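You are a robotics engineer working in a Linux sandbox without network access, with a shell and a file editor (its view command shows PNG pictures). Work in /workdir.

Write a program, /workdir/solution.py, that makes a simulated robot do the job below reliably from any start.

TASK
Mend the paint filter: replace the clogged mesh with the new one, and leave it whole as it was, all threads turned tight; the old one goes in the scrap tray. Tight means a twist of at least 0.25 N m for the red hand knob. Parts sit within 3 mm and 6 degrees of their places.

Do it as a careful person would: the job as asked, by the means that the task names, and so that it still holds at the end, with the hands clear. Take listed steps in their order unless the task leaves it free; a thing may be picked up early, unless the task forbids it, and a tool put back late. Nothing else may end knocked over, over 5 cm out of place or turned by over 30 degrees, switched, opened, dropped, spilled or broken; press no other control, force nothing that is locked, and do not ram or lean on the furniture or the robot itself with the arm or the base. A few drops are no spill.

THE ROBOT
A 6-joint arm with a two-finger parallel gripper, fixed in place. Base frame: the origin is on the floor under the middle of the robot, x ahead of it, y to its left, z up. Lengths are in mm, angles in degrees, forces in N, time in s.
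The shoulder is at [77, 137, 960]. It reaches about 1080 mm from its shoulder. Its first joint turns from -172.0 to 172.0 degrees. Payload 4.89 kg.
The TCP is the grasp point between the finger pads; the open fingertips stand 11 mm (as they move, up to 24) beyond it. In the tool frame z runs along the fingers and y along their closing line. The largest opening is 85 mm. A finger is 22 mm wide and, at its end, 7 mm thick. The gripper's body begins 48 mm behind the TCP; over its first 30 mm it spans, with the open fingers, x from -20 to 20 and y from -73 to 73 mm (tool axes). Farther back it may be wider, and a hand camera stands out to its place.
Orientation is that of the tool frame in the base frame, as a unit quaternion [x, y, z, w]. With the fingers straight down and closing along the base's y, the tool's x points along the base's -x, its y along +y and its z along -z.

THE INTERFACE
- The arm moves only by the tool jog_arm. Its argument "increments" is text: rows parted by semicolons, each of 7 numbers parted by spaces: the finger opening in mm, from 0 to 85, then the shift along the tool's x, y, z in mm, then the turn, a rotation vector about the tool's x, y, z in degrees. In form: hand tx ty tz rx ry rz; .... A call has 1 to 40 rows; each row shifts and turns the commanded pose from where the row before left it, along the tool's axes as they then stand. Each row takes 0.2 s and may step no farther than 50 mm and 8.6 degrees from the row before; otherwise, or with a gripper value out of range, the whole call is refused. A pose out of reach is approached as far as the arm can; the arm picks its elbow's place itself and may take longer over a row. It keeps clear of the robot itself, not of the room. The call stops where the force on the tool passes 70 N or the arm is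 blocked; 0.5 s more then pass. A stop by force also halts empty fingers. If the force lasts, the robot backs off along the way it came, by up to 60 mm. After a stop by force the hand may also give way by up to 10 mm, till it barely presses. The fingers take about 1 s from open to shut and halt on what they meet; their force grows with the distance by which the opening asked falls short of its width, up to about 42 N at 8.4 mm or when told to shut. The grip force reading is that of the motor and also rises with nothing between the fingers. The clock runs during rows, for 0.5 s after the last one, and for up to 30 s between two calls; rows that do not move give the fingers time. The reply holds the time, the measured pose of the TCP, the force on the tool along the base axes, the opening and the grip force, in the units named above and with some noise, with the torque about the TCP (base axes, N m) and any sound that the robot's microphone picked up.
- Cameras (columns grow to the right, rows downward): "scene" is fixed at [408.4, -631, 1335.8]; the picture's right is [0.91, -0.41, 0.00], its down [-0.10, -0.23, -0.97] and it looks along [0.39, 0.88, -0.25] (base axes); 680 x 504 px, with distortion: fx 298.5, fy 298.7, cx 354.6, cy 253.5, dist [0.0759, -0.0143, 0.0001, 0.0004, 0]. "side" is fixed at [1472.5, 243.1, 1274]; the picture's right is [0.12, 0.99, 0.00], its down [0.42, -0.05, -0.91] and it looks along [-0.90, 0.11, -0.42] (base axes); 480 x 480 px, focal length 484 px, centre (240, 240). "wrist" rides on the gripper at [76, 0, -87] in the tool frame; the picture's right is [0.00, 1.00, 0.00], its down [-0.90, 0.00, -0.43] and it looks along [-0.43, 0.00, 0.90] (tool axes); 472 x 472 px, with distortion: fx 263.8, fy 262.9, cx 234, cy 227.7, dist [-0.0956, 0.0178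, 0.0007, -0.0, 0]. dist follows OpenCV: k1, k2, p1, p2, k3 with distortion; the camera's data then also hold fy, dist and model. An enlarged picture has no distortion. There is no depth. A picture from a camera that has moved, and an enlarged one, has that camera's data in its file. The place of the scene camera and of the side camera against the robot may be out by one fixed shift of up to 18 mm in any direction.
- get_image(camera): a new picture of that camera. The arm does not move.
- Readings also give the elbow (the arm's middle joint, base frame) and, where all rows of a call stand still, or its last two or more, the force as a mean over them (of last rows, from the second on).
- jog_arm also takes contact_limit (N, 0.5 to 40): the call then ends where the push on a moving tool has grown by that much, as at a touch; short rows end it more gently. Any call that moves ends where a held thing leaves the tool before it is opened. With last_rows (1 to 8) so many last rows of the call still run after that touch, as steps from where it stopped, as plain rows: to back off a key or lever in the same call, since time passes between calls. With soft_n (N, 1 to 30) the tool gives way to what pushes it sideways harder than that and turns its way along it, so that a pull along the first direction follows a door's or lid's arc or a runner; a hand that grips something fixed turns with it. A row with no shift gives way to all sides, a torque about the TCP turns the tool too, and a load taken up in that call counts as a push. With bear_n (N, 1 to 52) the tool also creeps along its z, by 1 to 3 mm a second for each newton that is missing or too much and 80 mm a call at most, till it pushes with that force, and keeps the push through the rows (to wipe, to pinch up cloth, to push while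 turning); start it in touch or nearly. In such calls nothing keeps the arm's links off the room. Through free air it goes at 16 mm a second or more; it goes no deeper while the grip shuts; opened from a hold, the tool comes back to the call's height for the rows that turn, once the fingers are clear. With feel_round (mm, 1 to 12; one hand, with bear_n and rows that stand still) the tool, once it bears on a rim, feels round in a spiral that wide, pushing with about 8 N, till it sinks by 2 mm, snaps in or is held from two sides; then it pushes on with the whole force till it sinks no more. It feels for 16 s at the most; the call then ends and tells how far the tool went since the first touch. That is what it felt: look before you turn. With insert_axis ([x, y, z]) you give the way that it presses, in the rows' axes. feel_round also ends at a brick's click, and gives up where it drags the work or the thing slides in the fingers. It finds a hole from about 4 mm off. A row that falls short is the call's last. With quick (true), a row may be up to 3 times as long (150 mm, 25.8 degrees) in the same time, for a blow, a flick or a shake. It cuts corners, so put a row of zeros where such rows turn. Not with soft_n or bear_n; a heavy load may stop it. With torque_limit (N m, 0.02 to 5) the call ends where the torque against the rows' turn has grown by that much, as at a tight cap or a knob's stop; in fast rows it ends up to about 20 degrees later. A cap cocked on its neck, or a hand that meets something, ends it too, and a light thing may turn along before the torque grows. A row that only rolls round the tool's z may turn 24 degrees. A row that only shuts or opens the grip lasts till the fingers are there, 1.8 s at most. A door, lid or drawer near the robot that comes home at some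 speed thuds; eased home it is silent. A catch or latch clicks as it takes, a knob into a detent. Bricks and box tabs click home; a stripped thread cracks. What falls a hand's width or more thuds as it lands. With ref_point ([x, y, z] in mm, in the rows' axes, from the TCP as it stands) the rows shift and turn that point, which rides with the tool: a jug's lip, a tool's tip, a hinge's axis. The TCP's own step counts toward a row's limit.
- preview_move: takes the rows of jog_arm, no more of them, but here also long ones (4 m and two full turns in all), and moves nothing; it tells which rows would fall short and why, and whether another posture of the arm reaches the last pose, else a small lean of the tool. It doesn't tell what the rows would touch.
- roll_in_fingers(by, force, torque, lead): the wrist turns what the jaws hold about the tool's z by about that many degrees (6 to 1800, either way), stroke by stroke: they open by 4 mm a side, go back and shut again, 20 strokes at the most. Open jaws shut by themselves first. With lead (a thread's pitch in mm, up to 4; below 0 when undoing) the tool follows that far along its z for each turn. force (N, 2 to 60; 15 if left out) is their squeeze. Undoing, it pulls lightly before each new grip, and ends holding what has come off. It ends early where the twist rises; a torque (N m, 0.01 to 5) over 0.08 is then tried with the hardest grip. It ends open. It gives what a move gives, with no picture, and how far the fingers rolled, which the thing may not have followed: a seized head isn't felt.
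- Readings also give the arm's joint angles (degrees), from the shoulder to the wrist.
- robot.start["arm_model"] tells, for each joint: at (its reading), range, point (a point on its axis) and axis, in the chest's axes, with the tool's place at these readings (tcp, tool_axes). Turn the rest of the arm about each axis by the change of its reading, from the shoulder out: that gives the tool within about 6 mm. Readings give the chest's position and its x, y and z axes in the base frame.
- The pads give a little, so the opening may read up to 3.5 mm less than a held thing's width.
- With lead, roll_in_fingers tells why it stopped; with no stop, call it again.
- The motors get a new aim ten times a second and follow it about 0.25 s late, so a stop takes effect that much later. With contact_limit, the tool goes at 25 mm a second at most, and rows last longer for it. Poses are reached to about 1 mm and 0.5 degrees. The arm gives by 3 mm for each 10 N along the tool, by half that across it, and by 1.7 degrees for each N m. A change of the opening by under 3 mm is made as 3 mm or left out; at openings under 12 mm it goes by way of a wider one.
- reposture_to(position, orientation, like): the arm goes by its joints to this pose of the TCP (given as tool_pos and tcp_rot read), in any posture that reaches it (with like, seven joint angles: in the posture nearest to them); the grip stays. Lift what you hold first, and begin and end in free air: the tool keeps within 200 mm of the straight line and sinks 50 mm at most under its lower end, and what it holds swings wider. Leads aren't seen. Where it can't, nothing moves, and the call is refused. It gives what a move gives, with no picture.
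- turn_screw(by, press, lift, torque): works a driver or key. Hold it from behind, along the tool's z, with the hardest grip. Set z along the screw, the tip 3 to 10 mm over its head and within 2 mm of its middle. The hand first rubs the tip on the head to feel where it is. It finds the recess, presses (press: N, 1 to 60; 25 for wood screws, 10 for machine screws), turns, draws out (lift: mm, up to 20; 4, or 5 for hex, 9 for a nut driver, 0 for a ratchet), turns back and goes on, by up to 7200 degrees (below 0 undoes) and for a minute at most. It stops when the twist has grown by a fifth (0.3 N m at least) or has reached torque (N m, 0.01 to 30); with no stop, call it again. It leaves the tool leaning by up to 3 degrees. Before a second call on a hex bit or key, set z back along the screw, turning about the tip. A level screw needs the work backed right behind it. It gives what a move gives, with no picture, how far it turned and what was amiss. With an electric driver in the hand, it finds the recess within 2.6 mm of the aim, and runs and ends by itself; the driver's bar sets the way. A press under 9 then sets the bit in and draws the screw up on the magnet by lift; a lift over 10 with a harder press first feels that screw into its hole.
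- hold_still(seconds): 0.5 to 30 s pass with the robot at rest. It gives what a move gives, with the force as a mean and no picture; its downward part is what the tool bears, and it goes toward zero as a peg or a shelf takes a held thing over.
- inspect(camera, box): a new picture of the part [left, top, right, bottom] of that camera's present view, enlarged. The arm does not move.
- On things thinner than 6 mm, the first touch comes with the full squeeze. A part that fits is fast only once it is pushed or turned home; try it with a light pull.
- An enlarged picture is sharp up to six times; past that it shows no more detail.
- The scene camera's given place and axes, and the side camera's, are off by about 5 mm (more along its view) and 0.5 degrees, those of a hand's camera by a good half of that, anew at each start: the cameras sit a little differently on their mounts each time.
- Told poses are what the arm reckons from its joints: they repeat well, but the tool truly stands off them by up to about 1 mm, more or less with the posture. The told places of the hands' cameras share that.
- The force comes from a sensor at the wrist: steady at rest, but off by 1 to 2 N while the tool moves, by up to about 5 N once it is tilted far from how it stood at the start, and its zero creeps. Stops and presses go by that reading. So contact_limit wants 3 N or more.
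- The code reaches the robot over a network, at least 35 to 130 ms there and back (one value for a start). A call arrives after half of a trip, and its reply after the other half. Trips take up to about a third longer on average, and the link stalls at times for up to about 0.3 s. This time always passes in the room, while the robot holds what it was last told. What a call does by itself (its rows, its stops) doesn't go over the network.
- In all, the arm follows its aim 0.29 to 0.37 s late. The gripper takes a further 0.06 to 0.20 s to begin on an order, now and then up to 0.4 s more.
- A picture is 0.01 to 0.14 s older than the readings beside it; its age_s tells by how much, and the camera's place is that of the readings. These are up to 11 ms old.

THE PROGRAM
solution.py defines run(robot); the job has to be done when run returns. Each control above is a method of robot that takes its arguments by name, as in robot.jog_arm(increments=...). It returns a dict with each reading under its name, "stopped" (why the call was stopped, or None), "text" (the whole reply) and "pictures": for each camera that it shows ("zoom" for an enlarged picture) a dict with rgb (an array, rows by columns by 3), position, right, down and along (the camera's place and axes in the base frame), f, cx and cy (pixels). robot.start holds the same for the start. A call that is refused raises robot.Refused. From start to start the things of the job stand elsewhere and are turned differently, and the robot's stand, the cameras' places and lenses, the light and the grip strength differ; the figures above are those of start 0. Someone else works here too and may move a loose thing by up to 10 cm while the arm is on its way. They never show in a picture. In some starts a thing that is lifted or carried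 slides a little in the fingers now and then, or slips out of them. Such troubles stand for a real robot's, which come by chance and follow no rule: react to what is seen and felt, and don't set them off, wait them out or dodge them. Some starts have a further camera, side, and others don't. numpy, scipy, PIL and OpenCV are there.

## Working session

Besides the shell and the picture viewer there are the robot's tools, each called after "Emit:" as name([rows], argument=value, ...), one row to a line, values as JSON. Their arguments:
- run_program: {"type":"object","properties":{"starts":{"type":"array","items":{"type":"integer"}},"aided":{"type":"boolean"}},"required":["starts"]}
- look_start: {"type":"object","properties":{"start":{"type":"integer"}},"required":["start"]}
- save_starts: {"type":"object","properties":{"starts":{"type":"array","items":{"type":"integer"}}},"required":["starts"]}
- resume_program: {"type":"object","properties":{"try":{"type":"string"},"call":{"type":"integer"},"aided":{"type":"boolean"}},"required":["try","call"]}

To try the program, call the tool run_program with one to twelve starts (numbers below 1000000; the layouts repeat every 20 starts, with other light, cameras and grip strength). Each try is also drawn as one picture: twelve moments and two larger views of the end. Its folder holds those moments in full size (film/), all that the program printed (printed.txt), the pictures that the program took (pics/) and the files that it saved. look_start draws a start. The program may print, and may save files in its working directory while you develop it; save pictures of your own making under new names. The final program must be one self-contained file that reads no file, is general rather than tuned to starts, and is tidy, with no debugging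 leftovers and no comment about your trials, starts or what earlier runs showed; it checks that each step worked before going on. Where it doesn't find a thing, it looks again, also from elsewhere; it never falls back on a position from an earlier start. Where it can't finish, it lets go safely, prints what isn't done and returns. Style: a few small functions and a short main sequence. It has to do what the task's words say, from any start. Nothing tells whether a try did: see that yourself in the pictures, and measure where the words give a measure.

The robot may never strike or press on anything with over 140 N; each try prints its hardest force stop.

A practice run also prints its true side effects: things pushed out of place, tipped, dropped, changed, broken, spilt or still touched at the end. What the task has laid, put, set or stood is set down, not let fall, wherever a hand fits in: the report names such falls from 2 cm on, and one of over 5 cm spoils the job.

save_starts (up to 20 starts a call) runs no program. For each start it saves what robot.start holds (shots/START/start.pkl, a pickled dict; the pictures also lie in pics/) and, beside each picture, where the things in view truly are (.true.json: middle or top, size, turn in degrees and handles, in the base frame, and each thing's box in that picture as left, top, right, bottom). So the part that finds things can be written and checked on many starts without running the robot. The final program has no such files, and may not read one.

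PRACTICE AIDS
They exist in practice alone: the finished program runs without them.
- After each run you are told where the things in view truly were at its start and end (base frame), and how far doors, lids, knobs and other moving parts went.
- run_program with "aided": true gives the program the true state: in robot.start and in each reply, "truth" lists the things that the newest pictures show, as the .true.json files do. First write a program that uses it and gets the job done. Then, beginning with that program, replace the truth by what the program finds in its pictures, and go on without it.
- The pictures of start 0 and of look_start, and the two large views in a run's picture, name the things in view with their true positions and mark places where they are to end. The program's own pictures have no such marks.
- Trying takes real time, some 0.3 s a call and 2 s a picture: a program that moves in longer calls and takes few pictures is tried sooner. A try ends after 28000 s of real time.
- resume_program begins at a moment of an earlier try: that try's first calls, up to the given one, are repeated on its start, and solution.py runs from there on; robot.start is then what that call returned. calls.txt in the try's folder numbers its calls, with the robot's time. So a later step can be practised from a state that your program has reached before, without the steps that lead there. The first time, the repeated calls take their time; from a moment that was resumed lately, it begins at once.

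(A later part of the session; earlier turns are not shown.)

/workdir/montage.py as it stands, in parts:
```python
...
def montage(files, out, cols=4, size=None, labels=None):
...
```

```bash
cd /workdir; for s in 0 2 4 7 8 15; do echo == $s; grep -E "\|" runs/011_start$s/printed.txt | python3 -c "
import sys,re,numpy as np
last=None;lastn=None;prev=''
for l in sys.stdin:
    m=re.search(r'\| (\w+) \[(.*?)\] tilt (\S+)',l); n=m.group(1); v=np.array(m.group(2).split(),float)
    short=re.sub(r'j6 \S+ ','',re.sub(r\"\['stops so far.*?\]\",'',l.strip()))[:230]
    if n==lastn and (np.abs(v-last).max()>2 ) and not l.startswith('grip') and np.abs(last).max()<70 and not prev.startswith('grip'): print('   ',prev);print('  >',short)
    last,lastn,prev=v,n,short
"; done; grep -n -B3 -A1 -m1 "stops so far" runs/011_start0/printed.txt runs/011_start7/printed.txt | cut -c1-260
```

```text
== 0
    lift t 162.9 [660.  374.5 911.3] rot [ 0.  -0.1 21. ] F [-0.4, -0.2, -0.2] Tz 0.03 w 15.2 0.1 stopped in row 5: the held thing left the tool; the commanded pose is   | collar [-0.1  0.5 64.3] tilt 0
  > carry t 166.6 [660.3 475.1 911.2] rot [ -0.3   0.  -89.8] F [0.1, -0.4, -0.3] Tz 0.03 w 15.2 0.0   | collar [-99.9  -0.4  64.5] tilt 0
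== 2
    lift t 179.6 [710.1 474.6 958.5] rot [ 0.1 -0.2 26.5] F [-0.1, 0.2, -2.0] Tz -0.01 w 47.1 37.0   | housing [ 0.5 -0.5 37.5] tilt 0
  > carry t 182.1 [620.2 384.1 958.4] rot [ 0.1  0.3 90.1] F [0.0, 0.0, -1.8] Tz 0.02 w 47.1 36.9   | housing [ 0.   0.  43.4] tilt 0
    lift t 355.4 [678.8 325.9 917.3] rot [-0.4  0.1 90.1] F [-0.2, -0.1, -1.4] Tz 0.01 w 36.1 37.1   | knob [16.8 -1.1 20.4] tilt 0
  > carry t 356.8 [687.4 366.3 917.6] rot [ 0.   0.  65.8] F [-0.2, -0.5, -0.6] Tz 0.03 w 23.6 0.1 stopped in row 4: the held thing left the tool; the commanded pose is  ['heard: thud, thud, thud, thud'] | knob [ 264.9 -118.8  895.6] 
== 4
== 7
    lift t 167.3 [659.1 374.7 911.2] rot [ 0.1  0.1 21. ] F [0.4, -0.3, -0.5] Tz 0.0 w 14.4 0.1 stopped in row 5: the held thing left the tool; the commanded pose is   | collar [-1.1 -0.2 64.2] tilt 0
  > carry t 170.1 [599.8 274.9 910.9] rot [-0.3 -0.3 90. ] F [1.0, 0.0, 0.5] Tz 0.01 w 14.4 0.2   | collar [-100.1  -59.8   64.2] tilt 0
    lift t 211.1 [660.  375.2 911.9] rot [ 0.   0.1 21.3] F [0.4, -0.6, 0.2] Tz 0.0 w 27.6 33.9   | ring [ 0.4 -1.1 17.9] tilt 0
  > carry t 214.9 [569.9 465.5 911.8] rot [ -0.1   0.  -90. ] F [1.2, -0.6, -0.7] Tz 0.01 w 27.6 33.6   | ring [ 0.5  1.1 17.8] tilt 0
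== 8
== 15
runs/011_start0/printed.txt-158-go t 322.0 [659.4 374.4 929.5] rot [  0.    0.1 -89.8] j6 110.9 F [0.3, -0.9, -0.4] Tz 0.03 w 64.4 0.1   
runs/011_start0/printed.txt-159-go t 323.1 [659.7 374.7 929.7] rot [  0.    0.1 -89.8] j6 110.9 F [0.1, -0.4, -0.5] Tz 0.03 w 64.4 0.1   
runs/011_start0/printed.txt-160-go t 328.6 [659.6 374.9 938.8] rot [-0.   0.3 90. ] j6 -68.9 F [0.1, -0.6, -0.3] Tz 0.02 w 45.6 0.0   
runs/011_start0/printed.txt:161:go t 331.0 [661.7 375.2 862.6] rot [ 0.1 -0.3 90. ] j6 -69.0 F [0.1, -1.7, 5.4] Tz 0.06 w 42.8 0.5 stopped in row 4: the force on the tool passed its limit at 76 N (the  ['stops so far: 1, the hardest at 76 N'] 
runs/011_start0/printed.txt-162-down t 332.5 [661.6 374.4 862.3] rot [ 0.1 -0.1 90. ] j6 -69.0 F [-0.2, -0.1, 0.4] Tz 0.02 w 46.0 0.4 stopped in row 3: the force on the tool changed by as much as was aske ['stops so far: 1, the hardest at 76 N'] 
--
runs/011_start7/printed.txt-167-go t 334.0 [660.4 373.5 930.8] rot [-0.1 -0.5 90.1] j6 -69.2 F [0.1, 0.1, -0.3] Tz 0.0 w 64.3 0.1   
runs/011_start7/printed.txt-168-go t 335.1 [660.3 373.4 930.5] rot [-0.1 -0.4 90.2] j6 -69.2 F [0.2, -0.1, -0.3] Tz 0.0 w 64.3 0.0   
runs/011_start7/printed.txt-169-go t 340.6 [659.9 375.7 939.4] rot [  0.1  -0.4 -90.2] j6 111.3 F [-0.4, -0.1, -0.7] Tz 0.01 w 45.6 0.0   
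runs/011_start7/printed.txt:170:go t 342.4 [653.3 377.  829.4] rot [ -0.8   0.1 -90. ] j6 111.5 F [-23.1, -3.7, -2.5] Tz -0.07 w 69.6 17.7 stopped in row 4: the force on the tool passed its limit at 78 N (the  ['stops so far: 1, the hardest at 78 N'] 
runs/011_start7/printed.txt-171-down t 343.6 [658.5 377.4 853.6] rot [ -1.1   1.  -90. ] j6 111.2 F [2.2, 1.0, 5.6] Tz -0.01 w 53.5 18.6 stopped in row 2: the force on the tool changed by as much as was aske ['stops so far: 1, the hardest at 78 N'] 
```

```bash
cd /workdir; f(){ cut -c1-250 | sed -e "s/\['stops so far[^]]*\]//; s/j6 [^ ]* //; s/the force on the tool changed by as much as was aske.\?/TOUCH/"; }; echo; sed -n 1,200p runs/011_start0/printed.txt | f | awk '$3>155 && $3<166'; echo; f < runs/011_start2/printed.txt | awk '$3>340 && $3<358'; echo; f < runs/011_start4/printed.txt | grep -n -E "ring|heard" | head -30; echo;  f < runs/011_start7/printed.txt | grep -E "knob \[.*tilt|heard" | tail -12; echo; grep -E "^(break|pull|   knob)" runs/011_start8/printed.txt | f | head -24
```

```text
go t 156.1 [660.2 374.6 939.8] rot [-0.1 -0.2 20.9] F [0.0, -0.1, 0.1] Tz 0.03 w 45.6 0.1   
go t 157.2 [660.2 374.7 900.2] rot [ 0.  -0.1 21. ] F [0.1, 0.1, -0.4] Tz 0.05 w 45.6 0.1   
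down t 159.6 [660.3 374.6 867.9] rot [ 0.  0. 21.] F [0.1, 0.1, 0.0] Tz 0.05 w 45.2 0.1   
grip t 161.2 [660.3 374.6 867.9] rot [ 0.  0. 21.] F [0.3, 0.2, 0.3] Tz 0.05 w 26.4 42.1   
lift t 162.9 [660.  374.5 911.3] rot [ 0.  -0.1 21. ] F [-0.4, -0.2, -0.2] Tz 0.03 w 15.2 0.1 stopped in row 5: the held thing left the tool; the commanded pose is   | collar [-0.1  0.5 64.3] tilt 0

go t 344.3 [709.4 375.5 939.3] rot [-0.5 -0.1 90.2] F [0.0, 0.2, -0.7] Tz 0.02 w 53.6 0.0   
go t 346.0 [710.6 374.5 803.3] rot [ 0.1 -0.3 90.1] F [-0.1, -0.2, -0.5] Tz 0.02 w 53.6 0.0   
down t 349.7 [679.5 325.7 766.9] rot [ 0.1 -0.3 90.1] F [-0.7, 0.2, -0.4] Tz 0.02 w 53.6 0.0   
grip t 351.3 [679.5 325.7 767. ] rot [ 0.1 -0.3 90.1] F [-0.2, 0.1, -0.3] Tz 0.02 w 36.1 37.4   
lift t 355.4 [678.8 325.9 917.3] rot [-0.4  0.1 90.1] F [-0.2, -0.1, -1.4] Tz 0.01 w 36.1 37.1   | knob [16.8 -1.1 20.4] tilt 0
carry t 356.8 [687.4 366.3 917.6] rot [ 0.   0.  65.8] F [-0.2, -0.5, -0.6] Tz 0.03 w 23.6 0.1 stopped in row 4: the held thing left the tool; the commanded pose is  ['heard: thud, thud, thud, thud'] | knob [ 264.9 -118.8  895.6] tilt 166

109:lift t 204.2 [609.8 374.3 911.9] rot [-0.1  0.1 22.5] F [0.1, 0.1, -0.7] Tz 0.0 w 27.5 29.7   | ring [-0.1 -0.3 19.9] tilt 0
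110:carry t 208.2 [699.8 464.5 912.7] rot [  0.3  -0.1 -89.9] F [0.2, 0.0, -0.3] Tz 0.01 w 27.5 29.6   | ring [ 0.5  0.1 19.7] tilt 0
111:carry t 209.6 [700.2 464.3 782.5] rot [  0.1  -0.3 -90. ] F [-0.1, 0.2, 0.1] Tz 0.0 w 27.5 30.6   | ring [ 0.7 -0.3 19.5] tilt 0
112:lower t 211.8 [700.2 464.2 762.8] rot [  0.   -0.1 -90. ] F [0.4, 0.7, 1.4] Tz 0.01 w 27.5 29.5 stopped in row 7: TOUCH | ring [-0.2 -0.2 19.8] tilt 0
113:grip t 213.2 [700.2 464.2 762.8] rot [  0.   -0.1 -90. ] F [0.1, 0.5, 0.6] Tz 0.01 w 44.9 0.1   | ring [-0.2 -0.2 19.8] tilt 0
142:lift t 276.8 [644.8 448.5 909.9] rot [  0.    0.1 -90. ] F [0.1, 0.2, -0.2] Tz -0.01 w 16.1 0.1   | ring [ -0.7  -0.6 166.9] tilt 0
143:carry t 278.0 [610.2 374.9 909.8] rot [  0.3   0.1 -90. ] F [-0.5, 0.6, 0.5] Tz 0.01 w 16.1 0.1   | ring [ 72.4  33.6 167.2] tilt 0
144:carry t 279.0 [610.2 375.  899.2] rot [  0.    0.1 -90. ] F [-0.1, 0.0, 0.1] Tz 0.01 w 16.1 0.1   | ring [ 72.8  34.  156.3] tilt 0
145:lower t 283.1 [610.1 374.9 841.1] rot [  0.    0.1 -90. ] F [-0.1, 0.1, 1.1] Tz 0.01 w 16.1 0.1 stopped in row 16: the force on the tool changed by as much as was ask  | ring [73.  34.  98.2] tilt 0
146:grip t 284.4 [610.1 374.8 841.1] rot [  0.    0.1 -90. ] F [-0.1, -0.1, 0.6] Tz 0.0 w 44.0 0.2   | ring [73.1 34.  98.2] tilt 0
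249:ring [644.0, 448.0, 743.0] 0 -76.0

carry t 150.7 [661.3 474.4 787.9] rot [ -0.1  -0.4 -89.8] F [0.7, 0.5, -0.2] Tz 0.02 w 36.8 33.7   | knob [-0.3  0.6 19.9] tilt 0
lower t 153.0 [661.2 474.4 767.3] rot [ -0.1  -0.4 -89.8] F [0.8, 0.3, 0.7] Tz 0.01 w 36.8 33.4 stopped in row 6: TOUCH | knob [-0.3  0.7 20.3] tilt 0
grip t 154.4 [661.2 474.3 767.3] rot [ -0.1  -0.4 -89.8] F [0.8, 0.3, 0.6] Tz 0.02 w 52.4 0.1   | knob [-0.2  0.7 20.3] tilt 0
lift t 376.0 [709.1 531.  917.4] rot [ -0.3  -0.3 -90.2] F [0.2, -0.3, -1.0] Tz 0.0 w 35.5 34.2   | knob [11.1 -1.1 20.3] tilt 0
carry t 379.5 [660.  374.  917.9] rot [-0.1  0.1  0. ] F [0.0, -0.2, -0.3] Tz 0.01 w 35.5 34.1   | knob [10.  -2.  19.9] tilt 1
carry t 380.6 [659.5 374.9 906.8] rot [0.  0.1 0. ] F [0.3, -0.3, -0.3] Tz 0.02 w 35.5 33.5   | knob [10.5 -1.9 20.8] tilt 1
lower t 382.1 [659.3 374.4 901.4] rot [0.  0.1 0. ] F [0.5, -0.4, 0.8] Tz 0.02 w 35.5 33.7 stopped in row 4: TOUCH | knob [10.3 -2.4 20.4] tilt 1
lower t 383.3 [659.3 374.5 901.4] rot [0.  0.1 0. ] F [0.5, -0.5, 0.8] Tz 0.02 w 35.5 33.7 stopped in row 3: TOUCH | knob [10.3 -2.5 20.4] tilt 1
lower t 384.5 [659.5 374.5 901.4] rot [0.  0.1 0. ] F [-0.3, -0.5, 0.5] Tz 0.0 w 35.5 33.4 stopped in row 3: TOUCH | knob [10.5 -2.5 20.4] tilt 1
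lower t 385.9 [659.6 374.6 901.4] rot [ 0.1 -0.6  0. ] F [0.3, 0.2, 0.4] Tz 0.01 w 35.5 34.1 stopped in row 3: TOUCH | knob [ 9.8 -2.6 20.3] tilt 0
lower t 387.1 [659.5 374.5 901.4] rot [ 0.1 -0.5  0. ] F [0.4, 0.1, 0.2] Tz 0.01 w 35.5 34.3 stopped in row 3: TOUCH | knob [10.7 -2.5 20.3] tilt 0
lower t 388.2 [659.6 374.5 901.4] rot [0.  0.2 0. ] F [0.7, -0.3, 0.4] Tz 0.01 w 35.5 33.2 stopped in row 3: TOUCH | knob [10.5 -2.5 20.4] tilt 1

break t 43.6 [510.7 475.7 887. ] rot [   0.    -0.1 -116.2] F [0.8, -0.1, 0.4] Tz -0.09 w 36.9 29.0   
break t 44.8 [510.6 475.7 887. ] rot [   0.    -0.1 -112. ] F [-0.1, 0.1, 0.1] Tz -0.07 w 36.9 28.5   
break t 46.0 [510.6 475.7 887.1] rot [   0.1   -0.1 -108. ] F [-0.3, 0.1, 0.4] Tz -0.05 w 36.9 29.0   
pull t 50.6 [511.  474.8 888. ] rot [   0.2   -0.4 -180. ] F [2.6, -2.2, -4.4] Tz -0.05 w 36.9 28.4   
   knob [854.0, 878.0]
pull t 63.6 [510.2 474.5 888.1] rot [   0.4    0.2 -179.9] F [3.3, -2.3, -4.1] Tz -0.05 w 36.4 28.6   
   knob [855.0, 879.0]
pull t 76.7 [510.8 474.6 889.8] rot [  0.4  -0.2 180. ] F [3.1, -2.8, -4.2] Tz -0.04 w 36.9 28.6   
   knob [856.0, 880.0]
pull t 89.7 [510.  474.6 891.3] rot [ -0.2  -0.4 179.8] F [0.3, -0.2, -5.7] Tz -0.04 w 36.9 28.7   
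   knob [857.0, 881.0]
pull t 103.0 [510.4 474.9 891.5] rot [   0.2   -0.4 -180. ] F [3.0, -1.8, -4.2] Tz -0.06 w 36.9 28.5   
   knob [858.0, 882.0]
pull t 116.2 [510.9 474.7 892.9] rot [   0.2    0.  -179.7] F [6.1, 0.5, -7.4] Tz -0.05 w 36.4 28.8   
   knob [859.0, 883.0]
pull t 129.7 [509.9 474.7 894.2] rot [ -0.    0.2 179.7] F [2.8, -2.1, -3.7] Tz -0.05 w 36.9 28.7   
   knob [860.0, 884.0]
pull t 142.7 [510.3 475.2 897. ] rot [ -0.    0.4 180. ] F [0.0, -0.1, -0.3] Tz -0.02 w 36.9 29.1   
   knob [864.0, 888.0]
   knob [860.0, 884.0]
   knob [859.0, 883.0]
   knob [858.0, 882.0]
   knob [857.0, 881.0]
   knob [856.0, 880.0]
```

```bash
cd /workdir; cat > data.py <<'EOF'
import json, glob, cv2, numpy as np
def load(run):
    metas=[json.loads(l) for l in open(run+'/meta.jsonl')]
    files=sorted([f for f in glob.glob(run+'/pics/*.png') if not f.split('/')[-1].startswith('000_')],key=lambda f:int(f.split('/')[-1].split('_')[0]))
    assert len(files)==len(metas),(len(files),len(metas))
    for m,f in zip(metas,files): m['file']=f
    return metas
def pic(m):
    f=m if isinstance(m,str) else m['file']
    c=json.load(open(f[:-4]+'.json'))
    for k in ('position','right','down','along','dist'):
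        if k in c: c[k]=np.array(c[k],float)
    c['rgb']=cv2.imread(f)[...,::-1].copy()
    return c
EOF
python3 - <<'EOF'
import sys; sys.path.insert(0,'/workdir')
from data import *; from montage import montage
fs=[];ls=[]
for s in (0,2,7,15):
    ms=load(f'runs/011_start{s}')
    sel=[m for m in ms if m['tag'] in('scan','survey')]
    fs+=[m['file'] for m in sel]; ls+=[f"{s} {m['tag']}" for m in sel]
montage(fs,'tmp/m.png',5,380,ls)
ms=load('runs/011_start8')
sel=[m for m in ms if m['tag'].split()[0] in('calib','near','lifted','over','fitted','end')]
montage([m['file'] for m in sel],'tmp/m2.png',8,236,[m['tag'] for m in sel])
EOF
```

```text
(no output)
```

View /workdir/tmp/m.png

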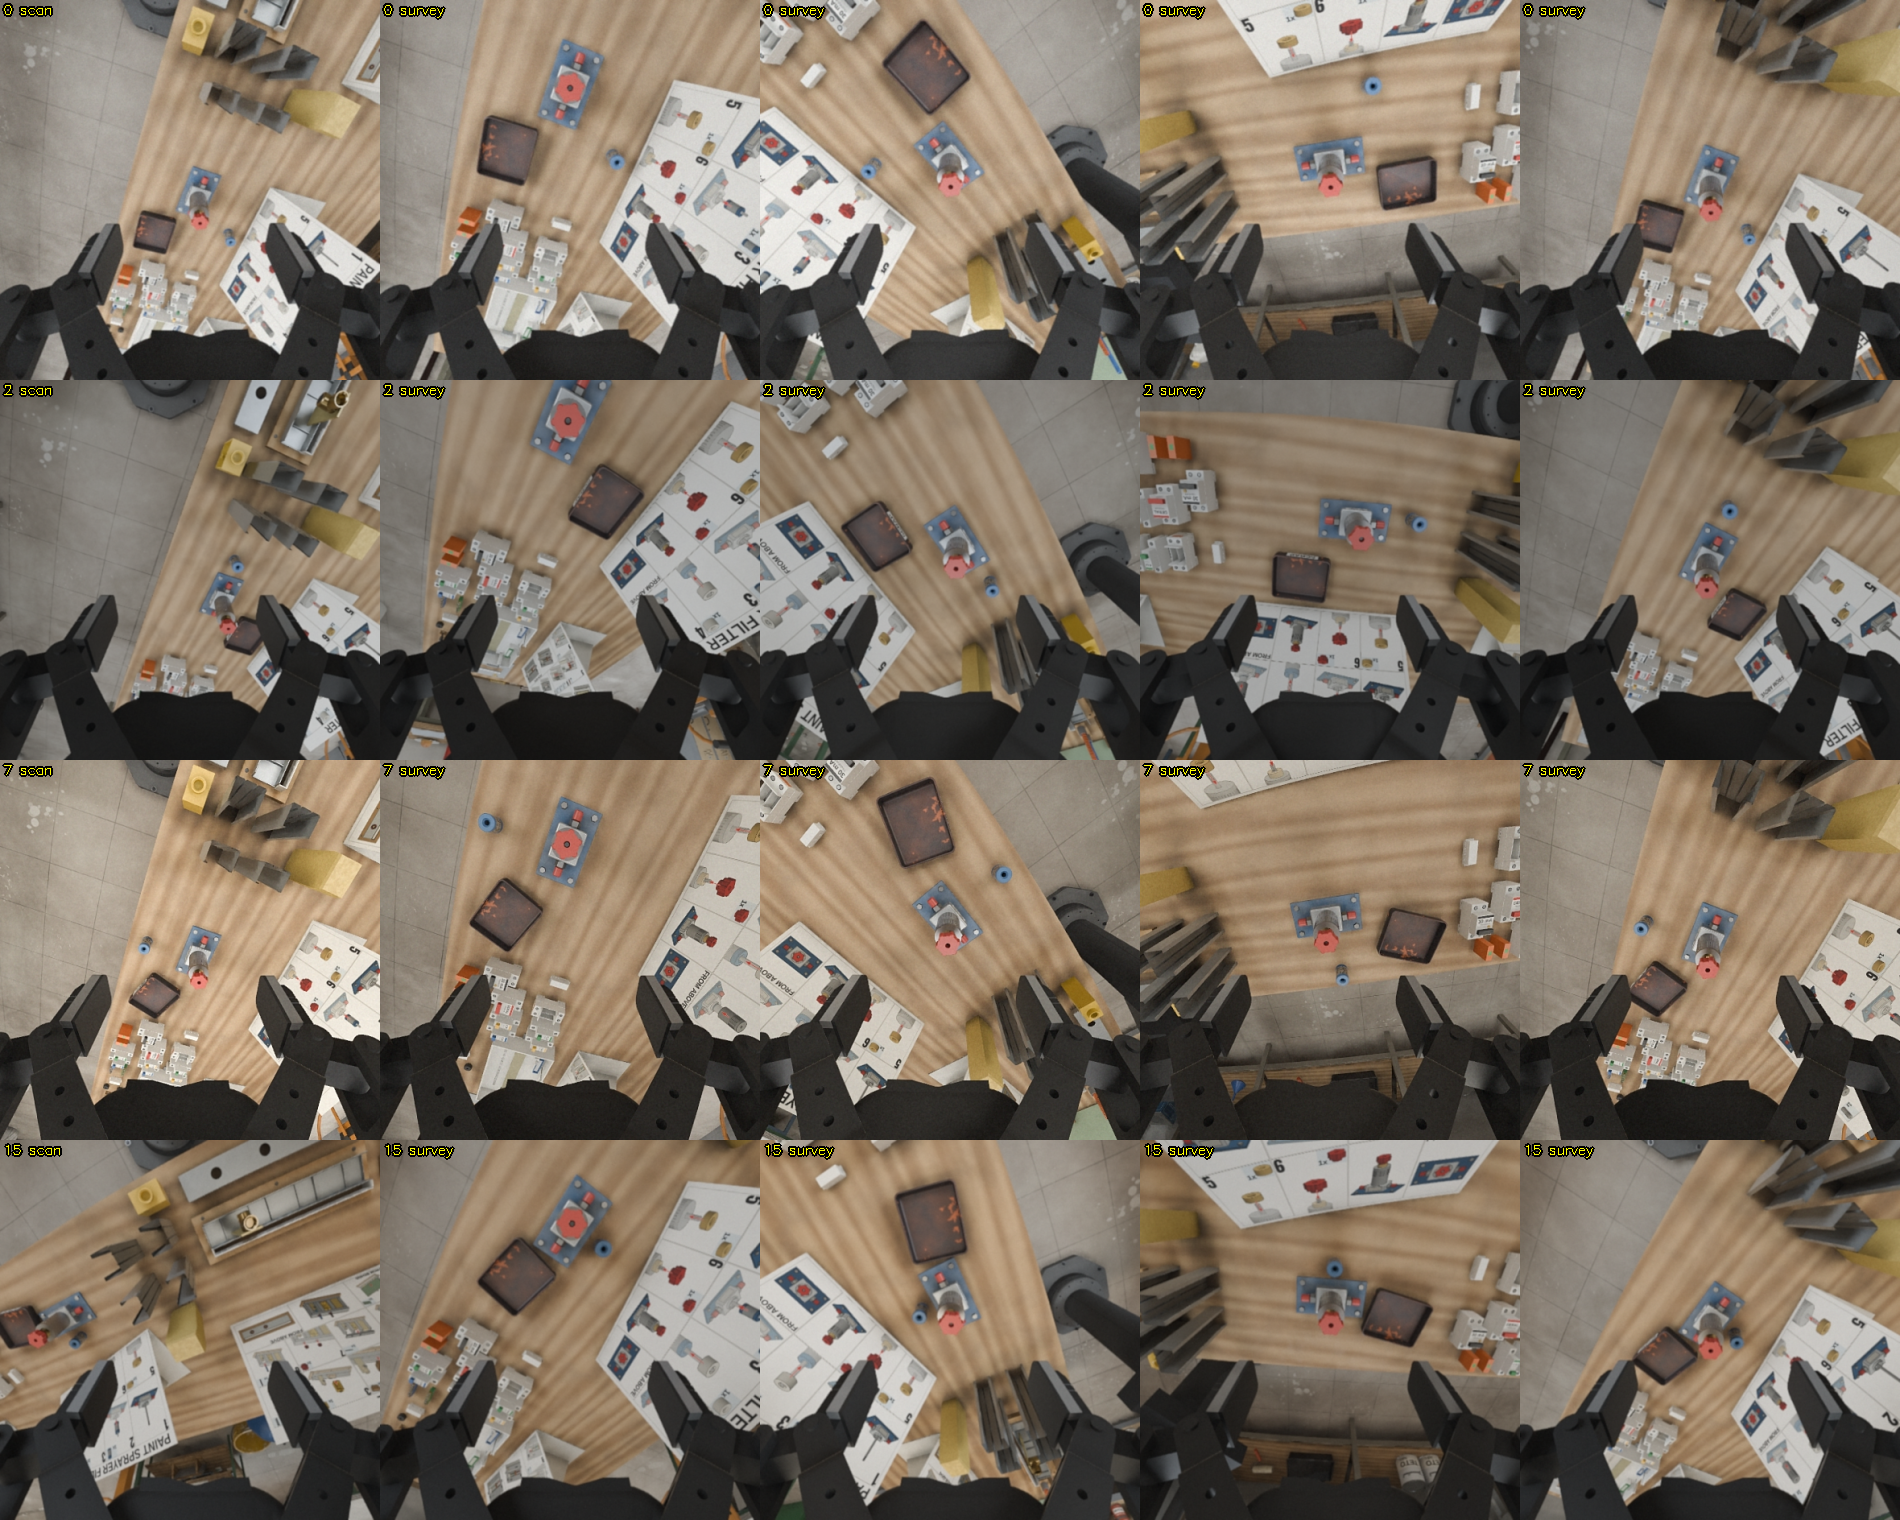

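View /workdir/tmp/m2.png

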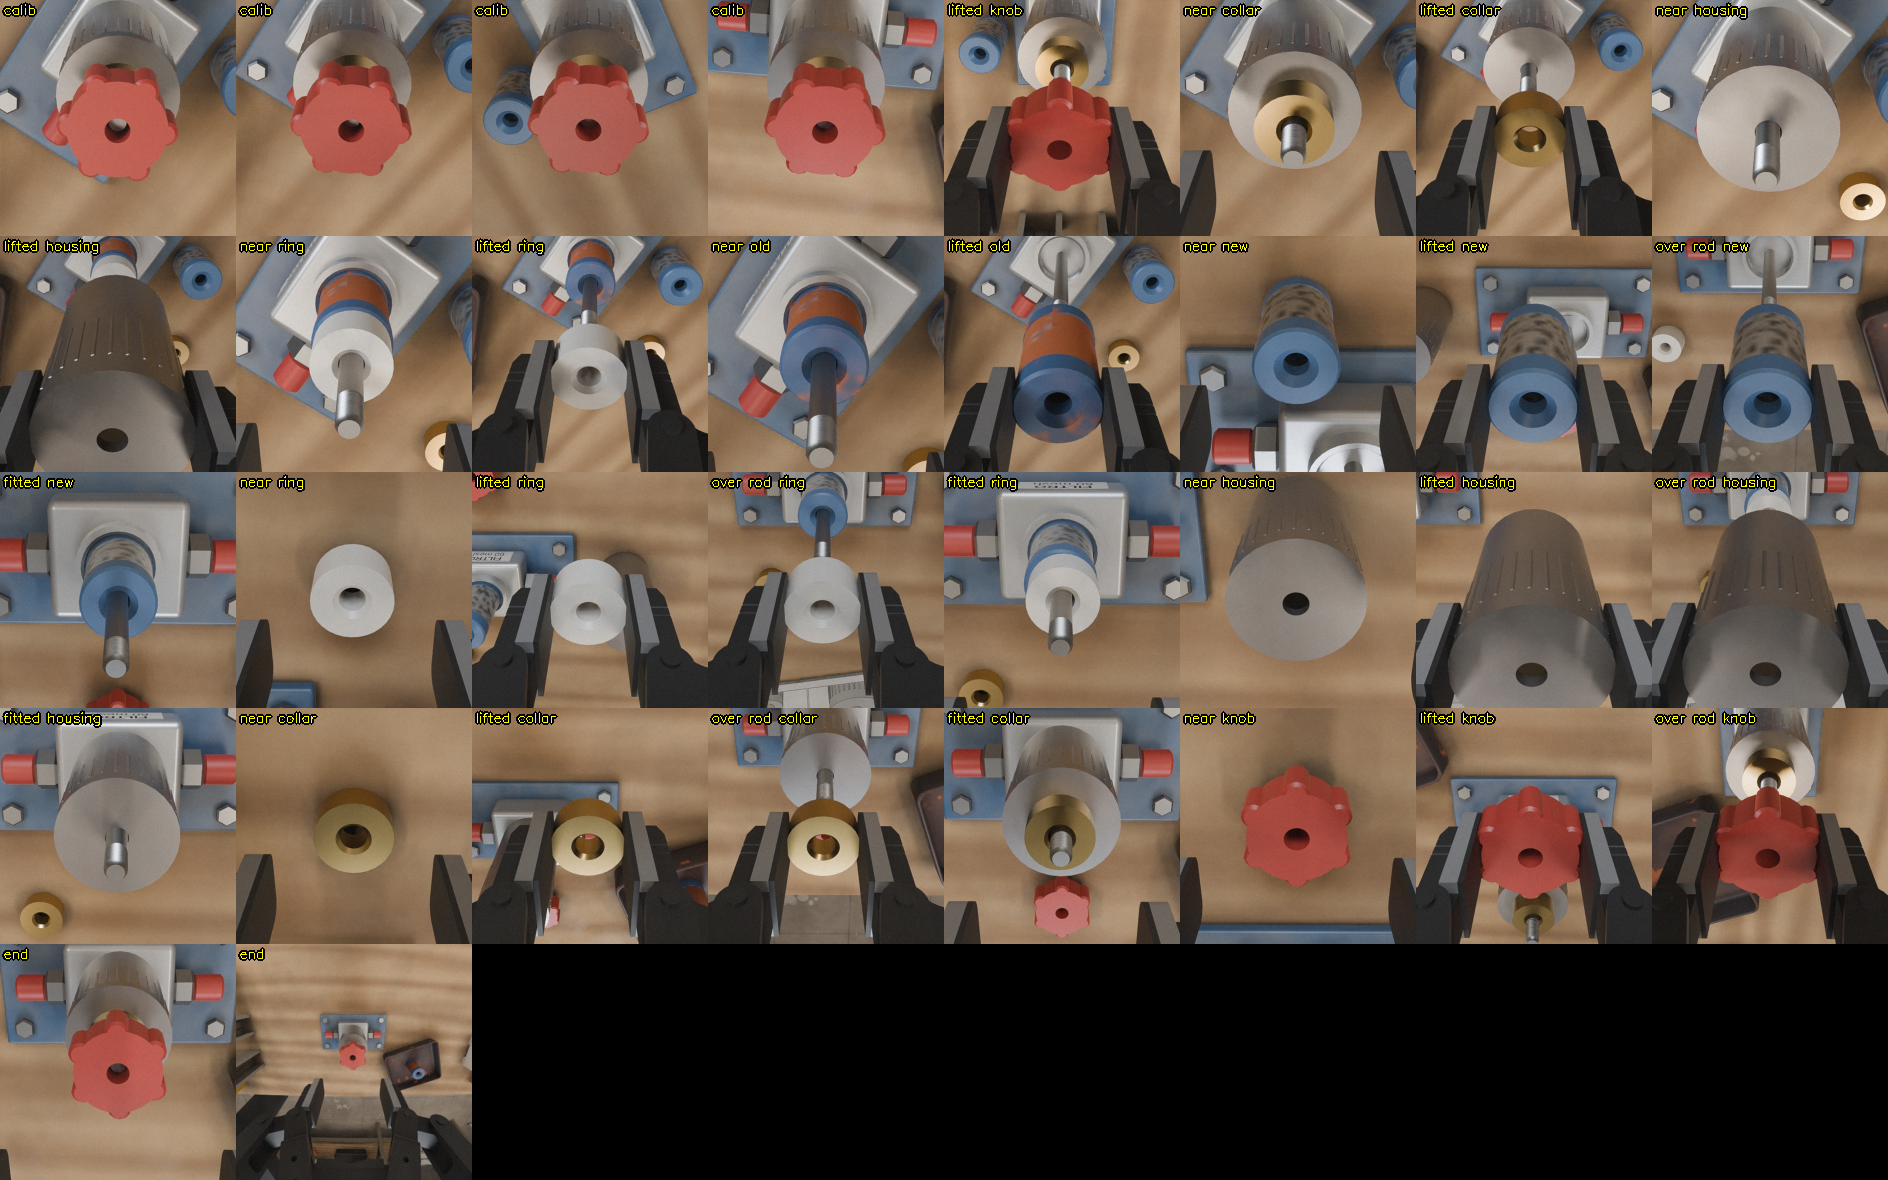

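```bash
cd /workdir; cat > tmp/rect.py <<'EOF'
import sys; sys.path.insert(0,'/workdir')
from data import *; from montage import montage
def proj(c,P):
    d=P-c['position']; z=d@c['along']; return c['cx']+c['f']*(d@c['right'])/z, c['cy']+c['f']*(d@c['down'])/z
ms=load('runs/011_start15'); ims=[];ls=[]
H=dict(knob=24,collar=12,housing=74,ring=16,new=50,old=50)
seen=set()
for m in ms[::-1]:
    t=m['tag'].split()
    if t[0]=='near' and t[1] not in seen and t[1]!='old':
        seen.add(t[1]); c=pic(m); P=np.array(m['T'][t[1]]['centre'])+[0,0,H[t[1]]/2]
        g=np.arange(-30,30,.125); X,Y=np.meshgrid(g,-g); u,v=proj(c,np.dstack([X+P[0],Y+P[1],X*0+P[2]]))
        im=cv2.remap(c['rgb'][...,::-1].copy(),u.astype('f4'),v.astype('f4'),cv2.INTER_CUBIC)
        im=np.clip(im*1.3,0,255).astype('u1')
        for a in range(-30,31,5):
            x=int((a+30)*8); cv2.line(im,(x,0),(x,8),(0,255,0)); cv2.line(im,(0,x),(8,x),(0,255,0))
        ims.append(im); ls.append(m['tag']+' '+str(m['T'][t[1]]['yaw']))
montage(ims,'tmp/m.png',3,None,ls)
EOF
python3 tmp/rect.py
```

```text
(no output)
```

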